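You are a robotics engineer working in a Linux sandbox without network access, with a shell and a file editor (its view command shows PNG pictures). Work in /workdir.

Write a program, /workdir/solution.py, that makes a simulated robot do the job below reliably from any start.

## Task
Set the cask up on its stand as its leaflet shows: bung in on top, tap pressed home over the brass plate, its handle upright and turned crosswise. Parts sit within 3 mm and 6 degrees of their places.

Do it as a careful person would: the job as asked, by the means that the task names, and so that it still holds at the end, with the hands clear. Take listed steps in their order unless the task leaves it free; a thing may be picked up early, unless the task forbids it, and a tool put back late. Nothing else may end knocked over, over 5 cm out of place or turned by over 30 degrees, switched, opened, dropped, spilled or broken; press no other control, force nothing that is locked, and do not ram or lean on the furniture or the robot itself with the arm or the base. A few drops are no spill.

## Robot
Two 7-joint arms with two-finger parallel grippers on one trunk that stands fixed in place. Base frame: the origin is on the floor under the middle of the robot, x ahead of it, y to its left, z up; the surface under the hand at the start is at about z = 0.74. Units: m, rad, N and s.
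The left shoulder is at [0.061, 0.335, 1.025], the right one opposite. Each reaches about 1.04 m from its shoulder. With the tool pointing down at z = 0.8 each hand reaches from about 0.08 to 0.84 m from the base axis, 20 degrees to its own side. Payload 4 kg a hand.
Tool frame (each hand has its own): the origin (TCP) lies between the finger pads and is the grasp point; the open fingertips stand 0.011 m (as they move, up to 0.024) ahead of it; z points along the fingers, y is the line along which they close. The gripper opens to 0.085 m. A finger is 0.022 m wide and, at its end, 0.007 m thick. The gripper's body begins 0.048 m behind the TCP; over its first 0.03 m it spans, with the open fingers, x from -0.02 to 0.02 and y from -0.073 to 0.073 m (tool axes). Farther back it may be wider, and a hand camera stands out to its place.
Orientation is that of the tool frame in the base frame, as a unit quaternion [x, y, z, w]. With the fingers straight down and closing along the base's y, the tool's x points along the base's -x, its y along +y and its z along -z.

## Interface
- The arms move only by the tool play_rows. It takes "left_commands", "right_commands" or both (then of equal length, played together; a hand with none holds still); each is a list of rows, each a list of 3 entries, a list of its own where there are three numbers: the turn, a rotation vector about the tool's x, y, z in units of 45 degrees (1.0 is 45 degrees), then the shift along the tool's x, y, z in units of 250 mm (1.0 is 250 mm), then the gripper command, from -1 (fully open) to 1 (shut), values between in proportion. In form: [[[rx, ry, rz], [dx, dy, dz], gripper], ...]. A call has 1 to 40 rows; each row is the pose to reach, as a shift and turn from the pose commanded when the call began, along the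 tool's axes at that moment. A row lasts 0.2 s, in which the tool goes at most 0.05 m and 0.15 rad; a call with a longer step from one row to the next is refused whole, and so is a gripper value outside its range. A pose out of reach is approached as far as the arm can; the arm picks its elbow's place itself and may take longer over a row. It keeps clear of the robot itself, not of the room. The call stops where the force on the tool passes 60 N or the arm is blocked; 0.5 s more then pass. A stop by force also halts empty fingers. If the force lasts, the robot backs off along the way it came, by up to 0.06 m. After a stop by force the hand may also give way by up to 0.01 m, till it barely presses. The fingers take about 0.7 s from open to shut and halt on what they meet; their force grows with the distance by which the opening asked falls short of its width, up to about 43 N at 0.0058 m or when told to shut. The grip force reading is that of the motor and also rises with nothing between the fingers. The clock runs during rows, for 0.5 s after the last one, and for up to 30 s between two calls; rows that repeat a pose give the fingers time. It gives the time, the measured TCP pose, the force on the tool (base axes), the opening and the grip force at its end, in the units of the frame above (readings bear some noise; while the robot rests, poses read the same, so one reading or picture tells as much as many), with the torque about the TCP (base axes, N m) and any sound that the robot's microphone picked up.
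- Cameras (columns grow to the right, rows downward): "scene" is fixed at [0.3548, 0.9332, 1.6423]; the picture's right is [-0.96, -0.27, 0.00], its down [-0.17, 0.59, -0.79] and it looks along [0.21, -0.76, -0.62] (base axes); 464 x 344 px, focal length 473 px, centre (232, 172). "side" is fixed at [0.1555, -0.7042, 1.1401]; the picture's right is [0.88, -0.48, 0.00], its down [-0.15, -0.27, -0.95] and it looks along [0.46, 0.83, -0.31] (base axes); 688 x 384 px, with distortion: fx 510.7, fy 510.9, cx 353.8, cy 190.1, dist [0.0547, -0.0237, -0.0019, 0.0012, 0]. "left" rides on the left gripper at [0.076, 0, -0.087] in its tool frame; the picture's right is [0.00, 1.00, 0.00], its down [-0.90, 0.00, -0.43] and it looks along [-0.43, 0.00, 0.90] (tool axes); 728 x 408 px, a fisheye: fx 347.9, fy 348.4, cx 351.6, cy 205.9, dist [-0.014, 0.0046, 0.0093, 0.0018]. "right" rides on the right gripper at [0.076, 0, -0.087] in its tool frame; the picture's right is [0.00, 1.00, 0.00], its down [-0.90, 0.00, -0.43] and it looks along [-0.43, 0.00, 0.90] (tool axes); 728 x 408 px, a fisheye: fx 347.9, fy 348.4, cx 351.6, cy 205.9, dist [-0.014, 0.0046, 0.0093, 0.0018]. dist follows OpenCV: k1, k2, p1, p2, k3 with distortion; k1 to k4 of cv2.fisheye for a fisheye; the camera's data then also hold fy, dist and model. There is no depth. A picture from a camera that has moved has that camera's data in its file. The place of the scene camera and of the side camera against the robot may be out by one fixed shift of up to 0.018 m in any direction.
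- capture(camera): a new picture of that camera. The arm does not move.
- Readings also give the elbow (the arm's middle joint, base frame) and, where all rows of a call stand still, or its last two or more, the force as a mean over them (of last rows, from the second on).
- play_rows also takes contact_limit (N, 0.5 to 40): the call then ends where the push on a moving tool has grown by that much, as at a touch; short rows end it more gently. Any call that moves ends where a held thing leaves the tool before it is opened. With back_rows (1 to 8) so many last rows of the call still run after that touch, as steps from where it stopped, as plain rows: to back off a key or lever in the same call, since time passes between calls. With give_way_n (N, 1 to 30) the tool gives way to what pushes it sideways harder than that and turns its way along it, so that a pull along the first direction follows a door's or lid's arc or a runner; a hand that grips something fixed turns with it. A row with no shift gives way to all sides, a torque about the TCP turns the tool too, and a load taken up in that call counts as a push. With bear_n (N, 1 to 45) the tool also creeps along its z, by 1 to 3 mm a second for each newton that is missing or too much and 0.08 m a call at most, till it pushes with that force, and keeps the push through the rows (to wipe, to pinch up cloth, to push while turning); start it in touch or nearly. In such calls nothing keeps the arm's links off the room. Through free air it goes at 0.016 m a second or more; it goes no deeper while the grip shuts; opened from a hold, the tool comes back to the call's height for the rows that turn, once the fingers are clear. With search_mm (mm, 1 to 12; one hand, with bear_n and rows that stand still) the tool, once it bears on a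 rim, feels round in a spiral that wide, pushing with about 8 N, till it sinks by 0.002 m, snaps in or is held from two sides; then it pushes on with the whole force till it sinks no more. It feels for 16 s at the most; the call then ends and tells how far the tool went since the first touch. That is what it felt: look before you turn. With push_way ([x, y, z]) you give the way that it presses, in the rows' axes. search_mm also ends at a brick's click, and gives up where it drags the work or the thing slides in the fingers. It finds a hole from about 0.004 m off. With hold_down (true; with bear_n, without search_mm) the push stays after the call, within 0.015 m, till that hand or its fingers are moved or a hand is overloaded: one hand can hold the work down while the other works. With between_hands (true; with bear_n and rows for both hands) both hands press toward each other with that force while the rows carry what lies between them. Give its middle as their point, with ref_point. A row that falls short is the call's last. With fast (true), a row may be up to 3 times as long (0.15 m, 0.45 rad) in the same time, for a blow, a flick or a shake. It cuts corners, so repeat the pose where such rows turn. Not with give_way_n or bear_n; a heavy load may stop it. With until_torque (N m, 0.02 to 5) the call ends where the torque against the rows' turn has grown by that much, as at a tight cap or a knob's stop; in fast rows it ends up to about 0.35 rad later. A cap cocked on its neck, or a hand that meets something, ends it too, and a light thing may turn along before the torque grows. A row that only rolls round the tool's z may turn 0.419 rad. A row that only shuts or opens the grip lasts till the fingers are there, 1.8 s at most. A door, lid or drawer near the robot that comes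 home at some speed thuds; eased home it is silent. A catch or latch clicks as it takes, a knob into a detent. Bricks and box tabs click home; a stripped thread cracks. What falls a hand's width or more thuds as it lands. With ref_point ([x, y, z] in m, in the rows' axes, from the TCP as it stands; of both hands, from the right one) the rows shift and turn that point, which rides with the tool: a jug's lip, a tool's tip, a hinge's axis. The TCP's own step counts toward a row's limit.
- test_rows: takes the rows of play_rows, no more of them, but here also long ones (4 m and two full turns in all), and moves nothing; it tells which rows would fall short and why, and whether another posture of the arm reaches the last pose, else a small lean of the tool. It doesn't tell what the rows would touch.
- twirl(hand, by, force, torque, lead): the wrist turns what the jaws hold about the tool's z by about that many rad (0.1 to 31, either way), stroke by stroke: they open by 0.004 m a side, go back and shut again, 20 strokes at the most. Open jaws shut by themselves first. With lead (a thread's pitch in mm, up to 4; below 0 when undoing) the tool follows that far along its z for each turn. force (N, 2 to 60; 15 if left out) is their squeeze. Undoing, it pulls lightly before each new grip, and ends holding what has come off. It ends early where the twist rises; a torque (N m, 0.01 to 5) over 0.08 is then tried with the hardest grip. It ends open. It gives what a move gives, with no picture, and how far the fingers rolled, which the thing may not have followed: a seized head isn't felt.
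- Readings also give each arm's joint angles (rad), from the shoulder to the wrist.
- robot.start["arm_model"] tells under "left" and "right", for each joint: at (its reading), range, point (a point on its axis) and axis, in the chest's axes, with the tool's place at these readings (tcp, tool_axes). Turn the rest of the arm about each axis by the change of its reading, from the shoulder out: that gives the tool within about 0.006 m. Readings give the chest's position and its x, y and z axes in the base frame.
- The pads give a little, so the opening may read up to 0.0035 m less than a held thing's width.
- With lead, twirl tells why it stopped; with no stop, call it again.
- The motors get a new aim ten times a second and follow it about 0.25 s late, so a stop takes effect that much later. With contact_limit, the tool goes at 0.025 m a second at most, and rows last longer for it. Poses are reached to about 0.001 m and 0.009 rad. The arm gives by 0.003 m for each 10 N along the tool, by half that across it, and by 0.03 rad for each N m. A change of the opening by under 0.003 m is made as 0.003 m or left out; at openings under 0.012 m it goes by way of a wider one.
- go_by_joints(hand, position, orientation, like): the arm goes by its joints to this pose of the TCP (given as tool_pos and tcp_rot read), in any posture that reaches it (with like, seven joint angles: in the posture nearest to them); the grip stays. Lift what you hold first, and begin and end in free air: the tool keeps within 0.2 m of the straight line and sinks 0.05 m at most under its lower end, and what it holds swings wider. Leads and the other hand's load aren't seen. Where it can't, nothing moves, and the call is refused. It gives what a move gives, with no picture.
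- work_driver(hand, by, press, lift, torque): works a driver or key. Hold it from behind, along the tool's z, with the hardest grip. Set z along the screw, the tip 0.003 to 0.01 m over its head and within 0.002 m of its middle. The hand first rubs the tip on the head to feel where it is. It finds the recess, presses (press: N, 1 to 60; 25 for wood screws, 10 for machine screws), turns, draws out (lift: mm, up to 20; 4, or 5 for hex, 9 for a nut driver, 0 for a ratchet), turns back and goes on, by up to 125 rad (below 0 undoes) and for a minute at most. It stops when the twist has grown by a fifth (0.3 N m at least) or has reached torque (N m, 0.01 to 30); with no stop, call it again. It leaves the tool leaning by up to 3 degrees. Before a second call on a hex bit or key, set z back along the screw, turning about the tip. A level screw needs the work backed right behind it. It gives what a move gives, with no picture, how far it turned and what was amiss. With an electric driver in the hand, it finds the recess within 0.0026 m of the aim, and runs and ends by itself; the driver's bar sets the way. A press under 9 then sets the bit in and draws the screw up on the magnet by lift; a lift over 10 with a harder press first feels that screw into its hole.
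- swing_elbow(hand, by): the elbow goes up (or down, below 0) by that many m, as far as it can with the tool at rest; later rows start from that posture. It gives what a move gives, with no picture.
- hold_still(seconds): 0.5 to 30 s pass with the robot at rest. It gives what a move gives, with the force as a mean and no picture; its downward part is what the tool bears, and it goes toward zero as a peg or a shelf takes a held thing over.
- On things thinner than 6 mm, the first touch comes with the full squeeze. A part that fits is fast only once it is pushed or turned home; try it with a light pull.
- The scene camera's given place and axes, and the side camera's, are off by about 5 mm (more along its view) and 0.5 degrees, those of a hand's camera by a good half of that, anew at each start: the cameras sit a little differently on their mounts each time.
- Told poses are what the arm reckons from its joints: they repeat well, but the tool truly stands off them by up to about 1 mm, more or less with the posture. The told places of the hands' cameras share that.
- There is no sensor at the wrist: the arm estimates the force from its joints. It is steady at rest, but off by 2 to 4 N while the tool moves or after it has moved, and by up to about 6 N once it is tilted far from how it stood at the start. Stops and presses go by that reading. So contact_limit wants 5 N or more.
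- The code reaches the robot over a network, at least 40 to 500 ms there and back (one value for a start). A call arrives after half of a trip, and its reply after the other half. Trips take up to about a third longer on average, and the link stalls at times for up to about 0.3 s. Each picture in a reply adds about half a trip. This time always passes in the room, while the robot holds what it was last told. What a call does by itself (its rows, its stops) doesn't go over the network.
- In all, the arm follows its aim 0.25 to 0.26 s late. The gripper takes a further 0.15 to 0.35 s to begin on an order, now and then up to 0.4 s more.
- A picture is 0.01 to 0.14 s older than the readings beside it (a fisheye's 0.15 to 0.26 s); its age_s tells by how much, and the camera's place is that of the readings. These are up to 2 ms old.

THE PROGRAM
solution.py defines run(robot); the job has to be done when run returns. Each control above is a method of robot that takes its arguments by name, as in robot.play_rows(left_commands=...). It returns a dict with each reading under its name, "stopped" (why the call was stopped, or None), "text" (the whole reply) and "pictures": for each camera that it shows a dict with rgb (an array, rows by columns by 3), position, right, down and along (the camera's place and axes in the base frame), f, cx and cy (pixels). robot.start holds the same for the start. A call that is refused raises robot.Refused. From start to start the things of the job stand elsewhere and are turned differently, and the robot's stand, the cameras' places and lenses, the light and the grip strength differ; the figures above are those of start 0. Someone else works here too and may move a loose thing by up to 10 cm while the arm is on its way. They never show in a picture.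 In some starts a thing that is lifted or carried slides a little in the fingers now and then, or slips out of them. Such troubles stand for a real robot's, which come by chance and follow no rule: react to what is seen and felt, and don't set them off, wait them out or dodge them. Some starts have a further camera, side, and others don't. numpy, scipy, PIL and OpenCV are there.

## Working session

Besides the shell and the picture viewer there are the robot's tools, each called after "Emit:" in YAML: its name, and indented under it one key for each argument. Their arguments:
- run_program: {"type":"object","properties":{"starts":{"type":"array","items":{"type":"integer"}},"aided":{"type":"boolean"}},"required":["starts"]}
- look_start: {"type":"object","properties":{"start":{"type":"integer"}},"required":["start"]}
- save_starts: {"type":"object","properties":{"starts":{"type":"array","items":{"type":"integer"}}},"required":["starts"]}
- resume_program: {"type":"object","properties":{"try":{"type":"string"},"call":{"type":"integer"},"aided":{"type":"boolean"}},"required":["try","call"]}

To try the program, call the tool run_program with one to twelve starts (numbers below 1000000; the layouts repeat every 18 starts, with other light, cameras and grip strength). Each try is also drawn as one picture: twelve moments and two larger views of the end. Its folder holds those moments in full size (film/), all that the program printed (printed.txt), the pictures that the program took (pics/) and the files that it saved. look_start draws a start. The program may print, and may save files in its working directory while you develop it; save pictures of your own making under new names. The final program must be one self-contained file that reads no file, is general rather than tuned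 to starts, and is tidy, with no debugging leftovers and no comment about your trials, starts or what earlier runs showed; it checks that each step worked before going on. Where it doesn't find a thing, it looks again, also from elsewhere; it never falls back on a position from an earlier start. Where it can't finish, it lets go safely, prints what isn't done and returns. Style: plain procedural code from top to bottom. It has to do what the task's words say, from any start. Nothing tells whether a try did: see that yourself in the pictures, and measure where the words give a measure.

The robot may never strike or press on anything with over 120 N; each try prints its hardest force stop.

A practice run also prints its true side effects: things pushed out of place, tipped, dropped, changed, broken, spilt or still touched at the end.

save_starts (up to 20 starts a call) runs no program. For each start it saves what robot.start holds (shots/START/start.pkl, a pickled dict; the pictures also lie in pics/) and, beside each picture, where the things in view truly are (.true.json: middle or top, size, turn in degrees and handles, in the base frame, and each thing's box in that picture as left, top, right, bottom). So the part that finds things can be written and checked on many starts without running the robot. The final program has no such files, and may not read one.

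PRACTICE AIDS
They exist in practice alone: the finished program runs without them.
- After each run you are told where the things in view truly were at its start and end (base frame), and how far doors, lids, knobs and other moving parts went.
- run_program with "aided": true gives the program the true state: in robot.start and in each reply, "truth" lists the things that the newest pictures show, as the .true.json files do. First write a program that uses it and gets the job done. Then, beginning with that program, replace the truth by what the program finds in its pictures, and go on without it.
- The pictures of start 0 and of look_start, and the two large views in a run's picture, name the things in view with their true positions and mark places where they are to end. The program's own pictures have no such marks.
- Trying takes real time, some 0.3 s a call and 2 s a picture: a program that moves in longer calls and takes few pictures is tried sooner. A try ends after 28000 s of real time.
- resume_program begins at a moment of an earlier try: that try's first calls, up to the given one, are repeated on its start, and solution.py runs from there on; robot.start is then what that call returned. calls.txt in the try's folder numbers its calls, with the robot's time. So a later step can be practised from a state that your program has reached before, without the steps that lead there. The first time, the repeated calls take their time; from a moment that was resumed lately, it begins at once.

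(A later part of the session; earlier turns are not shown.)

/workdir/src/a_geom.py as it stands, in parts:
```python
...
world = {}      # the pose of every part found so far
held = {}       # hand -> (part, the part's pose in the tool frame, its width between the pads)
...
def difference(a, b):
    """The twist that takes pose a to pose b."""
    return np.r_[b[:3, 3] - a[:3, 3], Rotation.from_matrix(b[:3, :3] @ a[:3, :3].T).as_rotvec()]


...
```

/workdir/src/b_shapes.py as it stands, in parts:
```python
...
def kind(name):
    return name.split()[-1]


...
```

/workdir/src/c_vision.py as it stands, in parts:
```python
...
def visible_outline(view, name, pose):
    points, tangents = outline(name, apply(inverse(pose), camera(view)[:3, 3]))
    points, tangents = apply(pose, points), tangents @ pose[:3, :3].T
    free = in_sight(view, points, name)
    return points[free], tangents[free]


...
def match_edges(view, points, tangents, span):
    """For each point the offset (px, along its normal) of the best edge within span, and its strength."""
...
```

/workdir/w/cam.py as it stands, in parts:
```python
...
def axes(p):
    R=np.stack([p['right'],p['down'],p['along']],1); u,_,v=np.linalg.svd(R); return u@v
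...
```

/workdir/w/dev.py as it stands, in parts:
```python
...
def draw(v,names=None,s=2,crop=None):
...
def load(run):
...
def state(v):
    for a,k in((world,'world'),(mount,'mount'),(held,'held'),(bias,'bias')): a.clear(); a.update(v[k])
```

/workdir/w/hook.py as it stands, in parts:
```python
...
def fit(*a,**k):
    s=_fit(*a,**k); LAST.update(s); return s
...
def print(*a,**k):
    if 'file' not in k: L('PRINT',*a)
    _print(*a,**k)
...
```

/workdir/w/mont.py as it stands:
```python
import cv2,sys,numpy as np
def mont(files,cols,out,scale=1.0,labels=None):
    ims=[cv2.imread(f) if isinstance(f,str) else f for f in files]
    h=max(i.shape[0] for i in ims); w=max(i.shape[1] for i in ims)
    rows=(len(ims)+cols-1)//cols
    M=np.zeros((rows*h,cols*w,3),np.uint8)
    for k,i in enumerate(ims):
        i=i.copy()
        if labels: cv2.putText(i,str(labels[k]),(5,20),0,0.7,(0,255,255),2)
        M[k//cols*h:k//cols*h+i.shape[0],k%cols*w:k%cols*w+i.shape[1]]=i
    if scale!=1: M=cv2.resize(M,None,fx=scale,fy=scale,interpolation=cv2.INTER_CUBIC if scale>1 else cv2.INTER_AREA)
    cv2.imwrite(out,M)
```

```bash
cd /workdir && grep -v "reach .* True" runs/017_start7/log.txt | cut -c1-190 | sed -n 9,140p
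```

```text
43   search handle: 0.96 (11 views, 3s)
43   refit cask v[0, 1, 2, 3, 4, 5, 6, 7, 8, 9, 10] True 0.96 d [-0.0, 0.0, 0.0] [0.2, 0.0, 0.0]
43 plan first cradle 5s right open 28 hold [0.0, 0.0, 13.0] pick yaw -90 [0.2, -0.0] goal yaw -90 [-0.0, -0.0]
60   refit first cradle v[11] True 0.92 d [-0.3, 0.0, -0.1] [0.1, -0.0, -0.3]
60   refit second cradle v[11] True 0.95 d [-0.3, 0.1, -0.1] [-0.1, 0.2, -0.1]
60   refit tap v[11] True 0.97 d [0.5, 0.0, -0.0] [0.0, 0.0, 0.2]
62   refit first cradle v[11, 12] True 0.93 d [0.0, -0.2, -0.3] [-0.2, 0.2, -0.1]
68   refit plinth v[13] True 1.00 d [0.2, -0.1, -0.2] [-0.3, 0.0, 0.1]
68   grip v13 0.92 0s w 12.0 d [-0.1, 0.3, 0.1] [-0.0, -0.1, 0.1]
69   grip v14 0.85 0s w 12.0 d [0.0, -0.0, 0.0] [0.0, 0.1, -0.0]
69   refit plinth v[13, 14] True 0.99 d [-0.1, -0.0, -0.0] [0.1, -0.0, -0.0]
74   advance right gone 4.1 of 18.0 lag [-0.1, -0.1, -7.1] F [-1.7, -4.5, 7.9] moved [0.0, 0.2, -4.1]
82   advance right gone 14.6 of 18.0 lag [0.0, 0.0, -3.7] F [1.2, -1.5, 3.0] moved [0.0, -0.2, -14.6]
87   refit plinth v[15] True 1.00 d [0.1, 0.1, -0.1] [-0.0, 0.1, 0.0]
87   refit first cradle v[15] True 0.93 d [0.4, 0.3, 0.9] [0.3, -0.9, 0.2]
87 MISFIT first cradle 1.1 mm 1.0 deg [0.4, 0.3, 0.9]
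87 plan second cradle 0s right open 28 hold [0.0, 0.0, 13.0] pick yaw -90 [0.1, -0.1] goal yaw -90 [-0.2, 0.0]
90   refit second cradle v[16] True 0.98 d [0.0, 0.1, -0.1] [0.1, 0.1, -0.2]
90   refit tap v[16] True 0.95 d [0.3, 0.3, -0.0] [-0.0, 0.0, 0.3]
90   refit handle v[16] True 0.99 d [0.0, 0.3, -0.0] [0.0, -0.0, 0.6]
90   refit bung v[16] True 0.88 d [-0.3, 0.1, -0.0] [0.0, -0.0, 0.0]
91   refit second cradle v[16, 17] True 0.94 d [0.0, -0.2, -0.3] [-0.1, 0.0, -0.0]
99   refit plinth v[18] True 0.99 d [-0.1, 0.2, 0.2] [0.1, -0.2, -0.0]
99   grip v18 0.87 0s w 12.0 d [0.4, 0.4, 0.1] [0.2, -0.5, 0.1]
101   grip v19 0.80 0s w 12.0 d [-0.1, 0.3, 2.0] [0.2, 1.2, -0.3]
101   refit plinth v[18, 19] True 0.99 d [-0.1, -0.2, -0.0] [0.2, 0.1, -0.0]
110   advance right gone 17.4 of 18.0 lag [0.0, 0.4, -1.6] F [0.0, -2.0, 1.2] moved [-0.3, -0.2, -17.4]
114   refit plinth v[20] True 0.99 d [-0.1, 0.0, 0.1] [-0.2, -0.1, -0.0]
114   refit second cradle v[20] True 0.91 d [0.1, -0.4, -0.6] [-0.1, 0.6, -0.0]
114 MISFIT second cradle 0.8 mm 0.6 deg [0.1, -0.4, -0.6]
117   refit cask v[21, 22] True 0.95 d [0.6, 0.4, -0.5] [-0.2, -0.3, -0.1]
120   refit cask v[23, 24] True 0.72 d [-0.0, -0.9, 1.2] [-0.0, 0.0, 0.4]
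121     two r p [508.9, 196.8, 797.9] lag [0.2, 0.2, -0.1] F [1.3, -2.0, -1.3] l p [509.7, 341.8, 798.1] lag [-0.2, -0.8, 0.0] F [-0.2, 2.1, -1.7]
122     two r p [510.0, 198.0, 797.7] lag [-0.9, 5.0, 0.1] F [-0.8, -10.2, -1.4] l p [509.9, 341.6, 797.8] lag [-0.4, -6.6, 0.3] F [-1.6, 10.8, -1.0]
123     two r p [510.4, 198.4, 797.0] lag [-1.3, 7.6, 0.8] F [-0.3, -15.3, -0.2] l p [510.1, 341.7, 797.9] lag [-0.6, -9.7, 0.2] F [-2.5, 13.9, -1.2]
124     two r p [510.8, 198.7, 796.6] lag [-1.7, 9.3, 1.2] F [0.8, -17.2, -1.2] l p [510.3, 341.6, 798.0] lag [-0.8, -11.6, 0.1] F [-1.4, 16.2, -1.7]
124     two r p [511.1, 198.8, 796.0] lag [-2.0, 11.2, 1.8] F [0.5, -19.4, -0.4] l p [510.4, 341.6, 798.2] lag [-1.0, -13.6, -0.1] F [-1.3, 18.3, -1.5]
125     two r p [511.9, 198.9, 795.0] lag [-2.8, 13.1, 2.8] F [-0.1, -21.0, 1.0] l p [511.2, 341.5, 798.6] lag [-1.8, -15.5, -0.5] F [-0.9, 22.1, -1.1]
125 MISFIT cask 225.4 mm 0.5 deg [-29.0, 219.3, -43.2]
128     two r p [512.7, 198.5, 871.5] lag [-3.6, 13.5, 6.4] F [-0.2, -21.0, -5.9] l p [511.5, 340.2, 877.9] lag [-2.1, -14.2, 0.3] F [-1.0, 19.7, -3.5]
128   refit cask v[25, 26] True 0.74 d [1.8, -1.4, -2.1] [-0.5, 0.2, -0.3]
136     two r p [542.3, -21.4, 875.0] lag [-3.5, 14.3, 3.2] F [0.7, -21.9, -5.1] l p [540.8, 120.7, 875.5] lag [-2.3, -13.8, 2.4] F [0.2, 20.2, -4.6]
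136   refit cask v[27, 28] True 0.76 d [0.2, 1.0, 0.2] [0.9, -0.0, -0.0]
136   refit plinth v[27, 28] True 0.92 d [0.7, -0.1, -0.1] [0.0, -0.0, 0.0]
138     two r p [541.6, -20.7, 849.4] lag [-4.1, 13.9, 2.7] F [1.0, -22.1, -3.4] l p [540.2, 121.2, 849.5] lag [-2.9, -14.0, 2.3] F [-1.9, 20.8, -2.8]
138   refit cask v[29, 30] True 0.84 d [0.5, 0.1, 0.4] [0.3, -0.1, -0.0]
138   refit plinth v[29, 30] True 0.97 d [-0.1, 0.1, 0.0] [0.0, -0.0, -0.1]
140     two r p [540.7, -21.0, 844.8] lag [-3.9, 14.2, 2.9] F [2.4, -23.5, -4.0] l p [539.2, 121.4, 845.4] lag [-2.5, -14.2, 2.0] F [-2.2, 20.3, -2.8]
140   refit cask v[31, 32] True 0.82 d [-0.1, -0.2, -0.3] [0.0, -0.0, 0.1]
141     two r p [540.7, -20.8, 845.3] lag [-3.9, 14.2, 2.8] F [1.6, -23.9, -3.3] l p [539.5, 121.6, 844.9] lag [-2.6, -14.2, 2.9] F [-1.7, 19.6, -2.7]
141     two r p [540.2, -20.7, 844.0] lag [-3.4, 14.1, 2.1] F [1.9, -22.3, -3.6] l p [539.4, 121.3, 842.7] lag [-2.5, -13.9, 3.1] F [-1.7, 20.6, -4.3]
142     two r p [540.4, -20.7, 841.7] lag [-3.6, 14.1, 2.4] F [3.1, -21.6, -4.9] l p [539.6, 121.2, 841.9] lag [-2.7, -13.8, 1.9] F [-1.0, 19.4, -3.6]
143     two r p [540.6, -20.5, 841.4] lag [-3.8, 13.9, 0.7] F [1.6, -22.2, -1.6] l p [539.6, 121.4, 841.7] lag [-2.7, -14.0, 0.1] F [-1.3, 20.4, -0.4]
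144     two r p [540.7, -20.5, 840.7] lag [-3.9, 13.9, -0.6] F [0.3, -22.7, 1.7] l p [539.2, 121.1, 840.7] lag [-2.3, -13.7, -0.9] F [-2.4, 22.0, 1.1]
146     two r p [539.0, -31.0, 842.6] lag [0.2, -0.2, -0.4] F [0.7, -0.7, -1.1] l p [539.4, 130.0, 842.3] lag [0.1, 0.9, -0.5] F [-0.4, -2.1, -2.2]
147   refit cask v[33, 34] True 0.98 d [-1.8, 0.1, 0.0] [-2.1, -0.0, -0.5]
147   refit plinth v[33, 34] True 0.98 d [-0.1, 0.4, -0.2] [0.0, -0.0, -0.1]
147 MISFIT cask 1.7 mm 1.2 deg [-1.7, -0.2, 0.2]
149   refit cask v[35, 36] True 0.97 d [0.2, -0.1, -0.2] [0.1, -0.0, 0.0]
151   refit cask v[37, 38] True 0.71 d [-0.2, -0.5, 0.9] [-0.0, -0.1, 0.5]
153     two r p [537.0, -22.9, 844.1] lag [0.2, 0.2, -0.5] F [1.7, -2.1, -1.6] l p [538.5, 122.1, 842.1] lag [-0.4, -0.8, -0.2] F [-0.7, 2.5, -1.3]
154     two r p [537.8, -21.9, 843.4] lag [-0.6, 5.2, 0.1] F [0.1, -9.8, -0.7] l p [538.9, 121.2, 841.5] lag [-0.8, -5.9, 0.5] F [-2.5, 10.1, -1.3]
154     two r p [538.1, -21.8, 843.5] lag [-0.9, 8.1, -0.0] F [0.0, -13.8, -0.1] l p [539.2, 121.1, 841.6] lag [-1.2, -8.8, 0.4] F [-2.6, 14.2, -1.3]
155     two r p [538.4, -22.0, 843.8] lag [-1.2, 10.3, -0.4] F [-0.7, -17.5, 0.3] l p [539.7, 121.1, 841.7] lag [-1.7, -10.8, 0.4] F [-3.0, 16.5, -1.3]
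156     two r p [538.7, -21.7, 842.9] lag [-1.5, 12.0, 0.5] F [-1.1, -21.7, 1.8] l p [540.1, 121.1, 841.8] lag [-2.1, -12.8, 0.3] F [-2.9, 18.6, 0.0]
157     two r p [539.1, -21.6, 842.7] lag [-1.8, 13.9, 0.7] F [-2.0, -23.5, 1.5] l p [540.6, 121.2, 841.9] lag [-2.6, -14.9, 0.2] F [-4.7, 21.9, 0.7]
157 MISFIT cask 2.1 mm 1.1 deg [-1.6, -0.8, 1.0]
158     two r p [540.1, -21.5, 850.6] lag [-2.8, 13.8, 3.8] F [1.3, -22.2, -3.7] l p [541.2, 120.8, 850.5] lag [-3.2, -14.5, 2.6] F [-0.6, 19.4, -4.6]
158   refit cask v[39, 40] True 0.77 d [2.9, -0.1, -2.8] [-1.3, -0.2, -0.3]
159     two r p [542.1, -20.8, 849.7] lag [-2.8, 14.1, 3.4] F [0.6, -21.3, -3.3] l p [542.8, 121.4, 852.2] lag [-3.6, -14.1, 2.2] F [-0.1, 20.2, -2.4]
159   refit cask v[41, 42] True 0.81 d [-0.0, -0.0, 0.6] [-0.0, -0.2, -0.2]
159   refit plinth v[41, 42] True 0.99 d [0.2, -0.3, -0.1] [0.0, -0.0, -0.2]
160     two r p [539.1, -21.3, 847.8] lag [-2.7, 14.3, 3.5] F [1.6, -22.3, -2.9] l p [540.0, 121.1, 850.1] lag [-3.2, -14.1, 2.5] F [-1.0, 20.0, -2.5]
160   refit cask v[43, 44] True 0.81 d [-0.4, -0.1, -0.7] [-0.0, 0.1, 0.2]
160   refit plinth v[43, 44] True 0.97 d [-0.1, -0.0, -0.2] [0.0, -0.0, 0.2]
162     two r p [539.2, -20.9, 843.9] lag [-2.6, 14.0, 4.0] F [0.9, -22.6, -3.5] l p [540.5, 121.3, 846.8] lag [-3.4, -14.2, 2.3] F [-1.0, 20.1, -3.1]
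162   refit cask v[45, 46] True 0.80 d [0.2, 0.0, 0.3] [-0.0, -0.1, -0.0]
163     two r p [539.2, -20.9, 844.0] lag [-2.7, 14.0, 3.6] F [0.8, -22.7, -3.3] l p [540.4, 121.4, 846.7] lag [-3.5, -14.3, 2.2] F [-0.8, 20.0, -3.1]
163     two r p [539.1, -21.2, 842.2] lag [-2.6, 14.3, 3.4] F [1.3, -21.6, -3.4] l p [540.3, 120.9, 844.8] lag [-3.4, -13.8, 2.1] F [-1.1, 20.9, -2.8]
164     two r p [539.0, -21.1, 841.0] lag [-2.5, 14.2, 2.6] F [1.0, -21.6, -2.2] l p [540.0, 121.4, 843.6] lag [-3.1, -14.3, 1.3] F [-1.0, 20.6, -1.5]
165     two r p [539.3, -21.1, 840.6] lag [-2.8, 14.2, 1.0] F [-0.5, -23.2, 0.7] l p [540.5, 121.0, 842.9] lag [-3.6, -13.9, -0.0] F [-0.8, 20.9, 2.7]
167     two r p [538.4, -30.8, 841.3] lag [0.6, -0.3, -0.7] F [-0.1, -1.2, -0.4] l p [539.6, 130.7, 842.4] lag [0.0, 0.2, 0.0] F [-2.0, -1.6, -1.6]
168   refit cask v[47, 48] True 0.96 d [-0.8, -0.2, 0.3] [1.1, 0.6, -0.1]
168   refit plinth v[47, 48] True 0.90 d [0.1, 0.3, -0.1] [0.0, -0.0, 0.1]
168 MISFIT cask 1.1 mm 0.3 deg [-0.9, -0.5, 0.4]
168 plan tap 0s right open 38 hold [-22.0, 0.0, 18.7] pick yaw -0 [-0.1, -0.1] goal yaw -0 [-0.3, -0.1]
177   refit tap v[49] True 0.97 d [0.4, -0.0, 0.0] [0.0, -0.1, 0.1]
177   refit bung v[49] True 0.86 d [-0.2, -0.1, -0.0] [0.0, -0.0, -0.0]
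179   refit tap v[49, 50] True 0.93 d [0.1, -0.0, -0.3] [-0.1, -0.0, 0.1]
194   advance left gone 4.2 of 5.5 lag [-1.0, 0.3, -0.9] F [1.0, -0.3, -2.0] moved [-4.2, -0.1, 0.4]
197   refit cask v[51] True 0.91 d [-0.8, 0.0, 0.5] [-0.0, 0.5, 0.3]
197   grip v51 0.93 0s w 21.9 d [-0.3, -0.7, 2.4] [-0.2, 2.2, -0.5]
198   grip v52 0.92 0s w 21.9 d [-0.2, 0.3, -0.1] [0.0, 0.1, 0.0]
198   refit cask v[51, 52] True 0.96 d [-0.2, -0.0, 1.0] [-0.0, 0.6, -0.8]
208   advance right gone 21.7 of 24.0 lag [2.4, 0.3, 0.0] F [-2.1, 0.3, -2.9] moved [21.7, -0.5, -1.0]
209     two r p [437.3, 51.7, 869.2] lag [3.6, -0.3, -0.2] F [-5.9, -0.7, -2.6] l p [626.7, 56.3, 859.0] lag [-3.0, 0.3, -1.0] F [5.1, 0.3, -3.9]
210     two r p [437.3, 51.7, 868.7] lag [5.6, -0.6, 0.1] F [-8.8, 0.3, -1.9] l p [626.5, 57.1, 859.1] lag [-4.7, -0.4, -1.3] F [7.9, -2.0, -2.6]
212     two r p [437.7, 51.9, 868.5] lag [7.2, -1.1, 0.4] F [-11.3, -0.6, -3.1] l p [626.6, 57.3, 859.3] lag [-6.5, -1.2, -1.8] F [10.1, -1.4, -3.2]
213     two r p [438.2, 51.8, 868.4] lag [8.7, -1.5, 0.8] F [-13.3, -0.8, -2.7] l p [626.9, 57.2, 859.4] lag [-8.5, -1.8, -2.4] F [12.6, -0.5, -2.5]
214     two r p [438.1, 52.0, 868.8] lag [10.8, -2.1, 0.7] F [-16.2, -0.6, -1.7] l p [626.6, 57.2, 859.2] lag [-10.2, -2.4, -2.7] F [14.7, 0.0, -3.6]
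215     two r p [438.3, 51.8, 868.5] lag [12.6, -2.4, 1.0] F [-19.3, -1.0, -1.0] l p [626.5, 57.6, 859.5] lag [-11.9, -3.4, -3.4] F [18.1, 0.1, -2.8]
216     two r p [438.3, 51.9, 868.8] lag [14.6, -2.9, 1.0] F [-21.4, -0.7, -0.4] l p [626.3, 57.4, 859.3] lag [-13.4, -4.2, -3.8] F [19.1, 1.0, -1.9]
217     two r p [439.1, 51.7, 869.0] lag [15.8, -3.1, 0.9] F [-25.1, -0.1, -0.4] l p [626.6, 57.4, 859.5] lag [-15.2, -5.0, -4.5] F [23.1, 1.4, -2.1]
218     two r p [439.5, 51.8, 869.2] lag [17.4, -3.6, 0.6] F [-28.2, -1.0, -0.2] l p [626.9, 57.4, 859.5] lag [-17.2, -5.7, -5.1] F [24.7, 2.7, -1.0]
218     !! 201 ['heard: snap'] None
220     two r p [440.7, 52.1, 868.6] lag [18.2, -4.3, 1.0] F [-29.9, -0.9, -0.5] l p [627.4, 57.3, 858.8] lag [-19.7, -6.4, -5.0] F [28.1, 1.0, -4.1]
222     two r p [440.9, 51.6, 868.9] lag [-0.2, 0.5, -0.3] F [-1.3, -0.7, -3.3] l p [627.7, 57.0, 859.5] lag [-0.3, 0.3, -0.7] F [-0.6, 0.4, -2.2]
228   refit cask v[53] False 0.00 d [0.0, 0.0, 0.0] [0.0, 0.0, 0.0]
228 PRINT the cask is not where it was
240   refit cask v[54, 55, 56] False 0.21 d [0.0, 0.0, 0.0] [0.0, 0.0, 0.0]
240   search cask: 0.00 (3 views, 2s)
253   search cask: 0.00 (6 views, 2s)
266   search cask: 0.00 (9 views, 8s)
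266   reach right right hand would fall short: row 2, 3 (row 2: joint 4 at its end (1 is at the shoulder); short by 0.019 m and 0.0 rad; no clear posture reaches the last pose from here; it 
266   reach right right hand would fall short: row 3, 4 (row 3: joint 4 at its end (1 is at the shoulder); short by 0.11 m and 0.297 rad; no clear posture reaches the last pose from here; it
266   reach right right hand would fall short: row 4, 5 (row 4: joint 4 at its end (1 is at the shoulder); short by 0.069 m and 0.349 rad; no clear posture reaches the last pose from here; i
266   search cask: 0.00 (9 views, 5s)
290   search cask: 0.00 (12 views, 8s)
290 PRINT the cask is nowhere to be seen
290 Traceback (most recent call last):
  File "solution.py", line 1524, in run
    try: _run(Spy(r))
         ~~~~^^^^^^^^
  File "solution.py", line 1458, in run
    fit_part(name)
    ~~~~~~~~^^^^^^
  File "solution.py", line 1292, in fit_part
    back_stop(other(hand))
    ~~~~~~~~~^^^^^^^^^^^^^
  File "solution.py", line 1236, in back_stop
    frame = level(world['cask']) @ shift(0.075, 0, 0)
                  ~~~~~^^^^^^^^
```

```bash
cd /workdir && cat > w/show.py <<'E'
"""show.py RUN n1 n2 ... [scale]: views with the outlines as believed at the next view"""
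exec(open('/workdir/w/dev.py').read())
V=load(sys.argv[1]); ims=[]; ns=[int(a) for a in sys.argv[2:] if '.' not in a]; sc=[float(a) for a in sys.argv[2:] if '.' in a]
for n in ns:
    state(V[n]); ims.append(draw(V[n],[k for k in world if k not in('board','leaflet')],s=1))
mont(ims,2 if len(ims)>1 else 1,'/workdir/w/m1.png',sc[0] if sc else 1.0,ns)
E
python3 w/show.py 017_start7 19 51 52 53
```

```text
(no output)
```

View /workdir/w/m1.png

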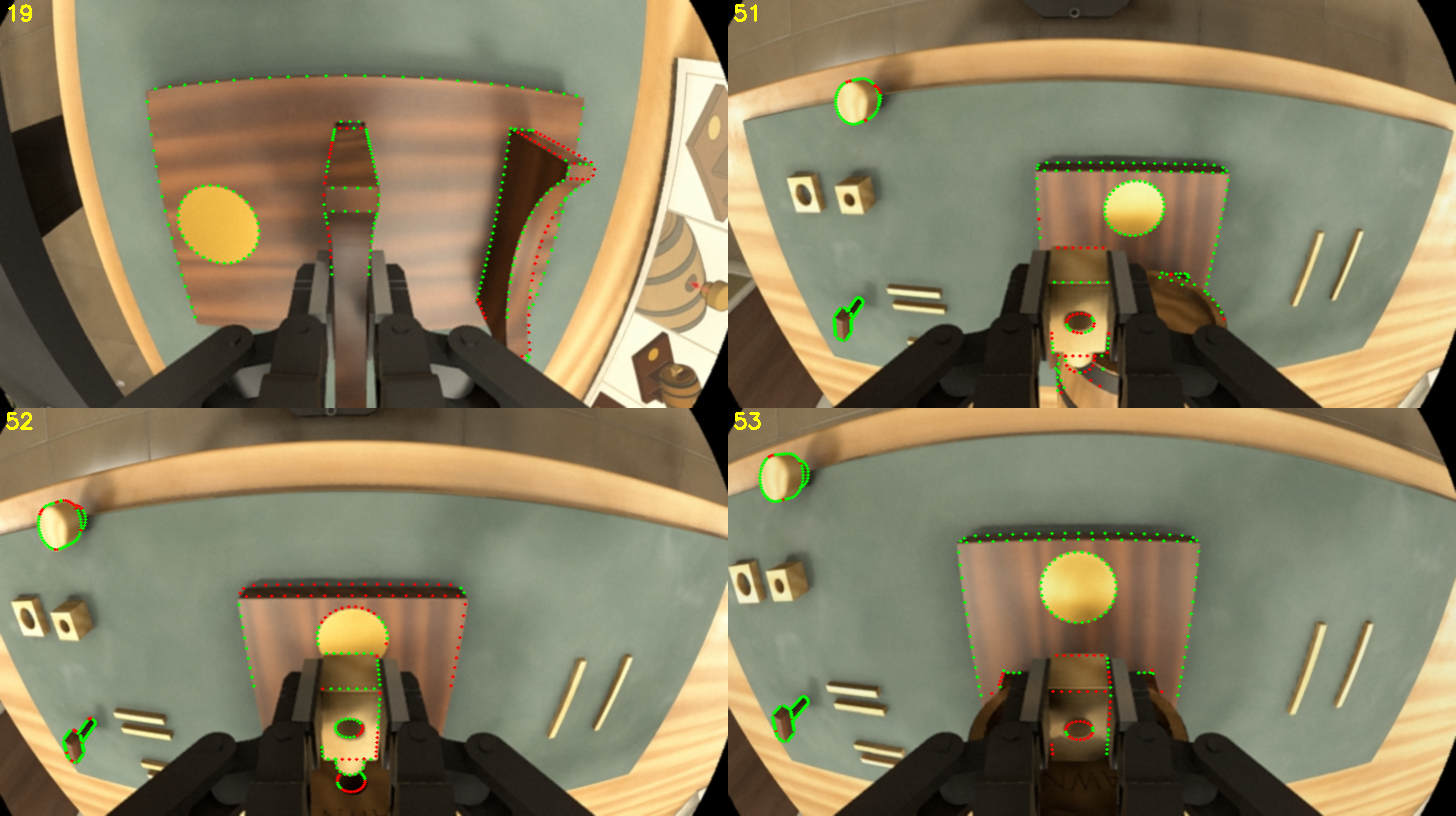

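```bash
cd /workdir && cat > w/t12.py <<'E'
exec(open('/workdir/w/dev.py').read())
V=load('017_start7'); ims=[]
for n in (13,14,18,19,51,52,53):
    v=V[n]; state(v); name,grasp,span=held['right']; T=v['tool']; ex=world[name]; axes=block_diag(*[T[:3,:3]]*2)
    tr=[t for t in v['truth'] if kind(name) in t['name'].split()[-1:]]; tr=min(tr,key=lambda t:np.linalg.norm(ex[:3,3]-t['centre']))
    print(n,name,'model-truth',((ex[:3,3]-tr['centre'])*1000).round(1),'tilt',tr['tilt'])
    for lab,D,sp in (('none',[0]*6,(2,)),('firm',[0.0004, 0.0003, 0.0003, 0.004, 0.012, 0.004],(3,2,2)),('loose',[0.004, 0.0004, 0.004, 0.01, 0.15, 0.01],(8,5,3,2,2))):
        world[name]=ex; s=fit([v],{name:axes@np.diag(D)},sp)[name]
        P,Tn=visible_outline(v,name,world[name]); q,nn,o,st=match_edges(v,P,Tn,2)
        d=np.linalg.inv(axes)@difference(ex,world[name])
        print('   ',lab,'%.2f n %d rms %.2f'%(s,len(P),np.sqrt((st*o*o).sum()/st.sum())),(d[:3]*1000).round(1),(d[3:]*57.3).round(1))
        if lab=='firm' and n in(14,19,51,53):
            im=draw(v,[name],s=3); ims.append(im[3*90:3*408,3*270:3*440])
mont(ims,4,'w/m1.png',0.75)
ims=[]
for n in (23,32):
    state(V[n+2 if n==23 else n+1]); state(V[n]); ims.append(draw(V[n],['cask','plinth'],s=1))
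mont(ims,2,'w/m2.png')
E
python3 w/t12.py
```

```text
13 first cradle model-truth [-0.3 -0.7  0.1] tilt 0
    none 0.69 n 66 rms 1.29 [0. 0. 0.] [0. 0. 0.]
    firm 0.92 n 66 rms 0.71 [-0.1  0.3  0.1] [-0.  -0.1  0.1]
    loose 0.92 n 65 rms 0.69 [-0.3  0.2  1.1] [-0.  -0.3  0.2]
14 first cradle model-truth [ 0.4 -0.8 -0.4] tilt 0
    none 0.85 n 66 rms 0.74 [0. 0. 0.] [0. 0. 0.]
    firm 0.85 n 66 rms 0.77 [ 0. -0.  0.] [ 0.   0.1 -0. ]
    loose 0.91 n 64 rms 0.67 [-0.1 -0.   0.9] [0.1 0.1 0. ]
18 second cradle model-truth [-0.1 -1.4  0.2] tilt 0
    none 0.36 n 64 rms 1.61 [0. 0. 0.] [0. 0. 0.]
    firm 0.87 n 66 rms 0.82 [0.4 0.4 0.1] [ 0.2 -0.5  0.1]
    loose 0.92 n 66 rms 0.67 [0.5 0.2 1.2] [0.4 0.3 0.3]
19 second cradle model-truth [ 0.1 -1.7 -0.9] tilt 0
    none 0.75 n 66 rms 0.91 [0. 0. 0.] [0. 0. 0.]
    firm 0.76 n 66 rms 0.92 [ 0.  0. -0.] [0.  0.2 0. ]
    loose 0.85 n 77 rms 0.83 [-0.1  0.3  2. ] [ 0.2  1.2 -0.3]
51 tap model-truth [0.5 0.3 1.3] tilt 87
    none 0.44 n 63 rms 1.51 [0. 0. 0.] [0. 0. 0.]
    firm 0.63 n 65 rms 1.18 [ 0.1 -0.5  0.1] [-0.  -0.1 -0. ]
    loose 0.89 n 76 rms 0.77 [-0.1 -0.7  2.2] [-0.1  3.2 -0.5]
52 tap model-truth [ 0.5 -1.1 -1. ] tilt 88
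    none 0.81 n 76 rms 1.04 [0. 0. 0.] [0. 0. 0.]
    firm 0.92 n 77 rms 0.62 [-0.2  0.3 -0.1] [0.  0.1 0. ]
    loose 0.92 n 77 rms 0.60 [-0.1  0.3 -0.4] [ 0.1  0.1 -0.1]
53 tap model-truth [ 1.7 -0.  -0.8] tilt 89
    none 0.39 n 57 rms 1.76 [0. 0. 0.] [0. 0. 0.]
    firm 0.89 n 57 rms 0.73 [ 0.5 -0.4  0.3] [-0.  -0.7 -0.1]
    loose 0.98 n 56 rms 0.61 [-0.2 -0.4  1.3] [-0.2 -0.5 -0.1]
```

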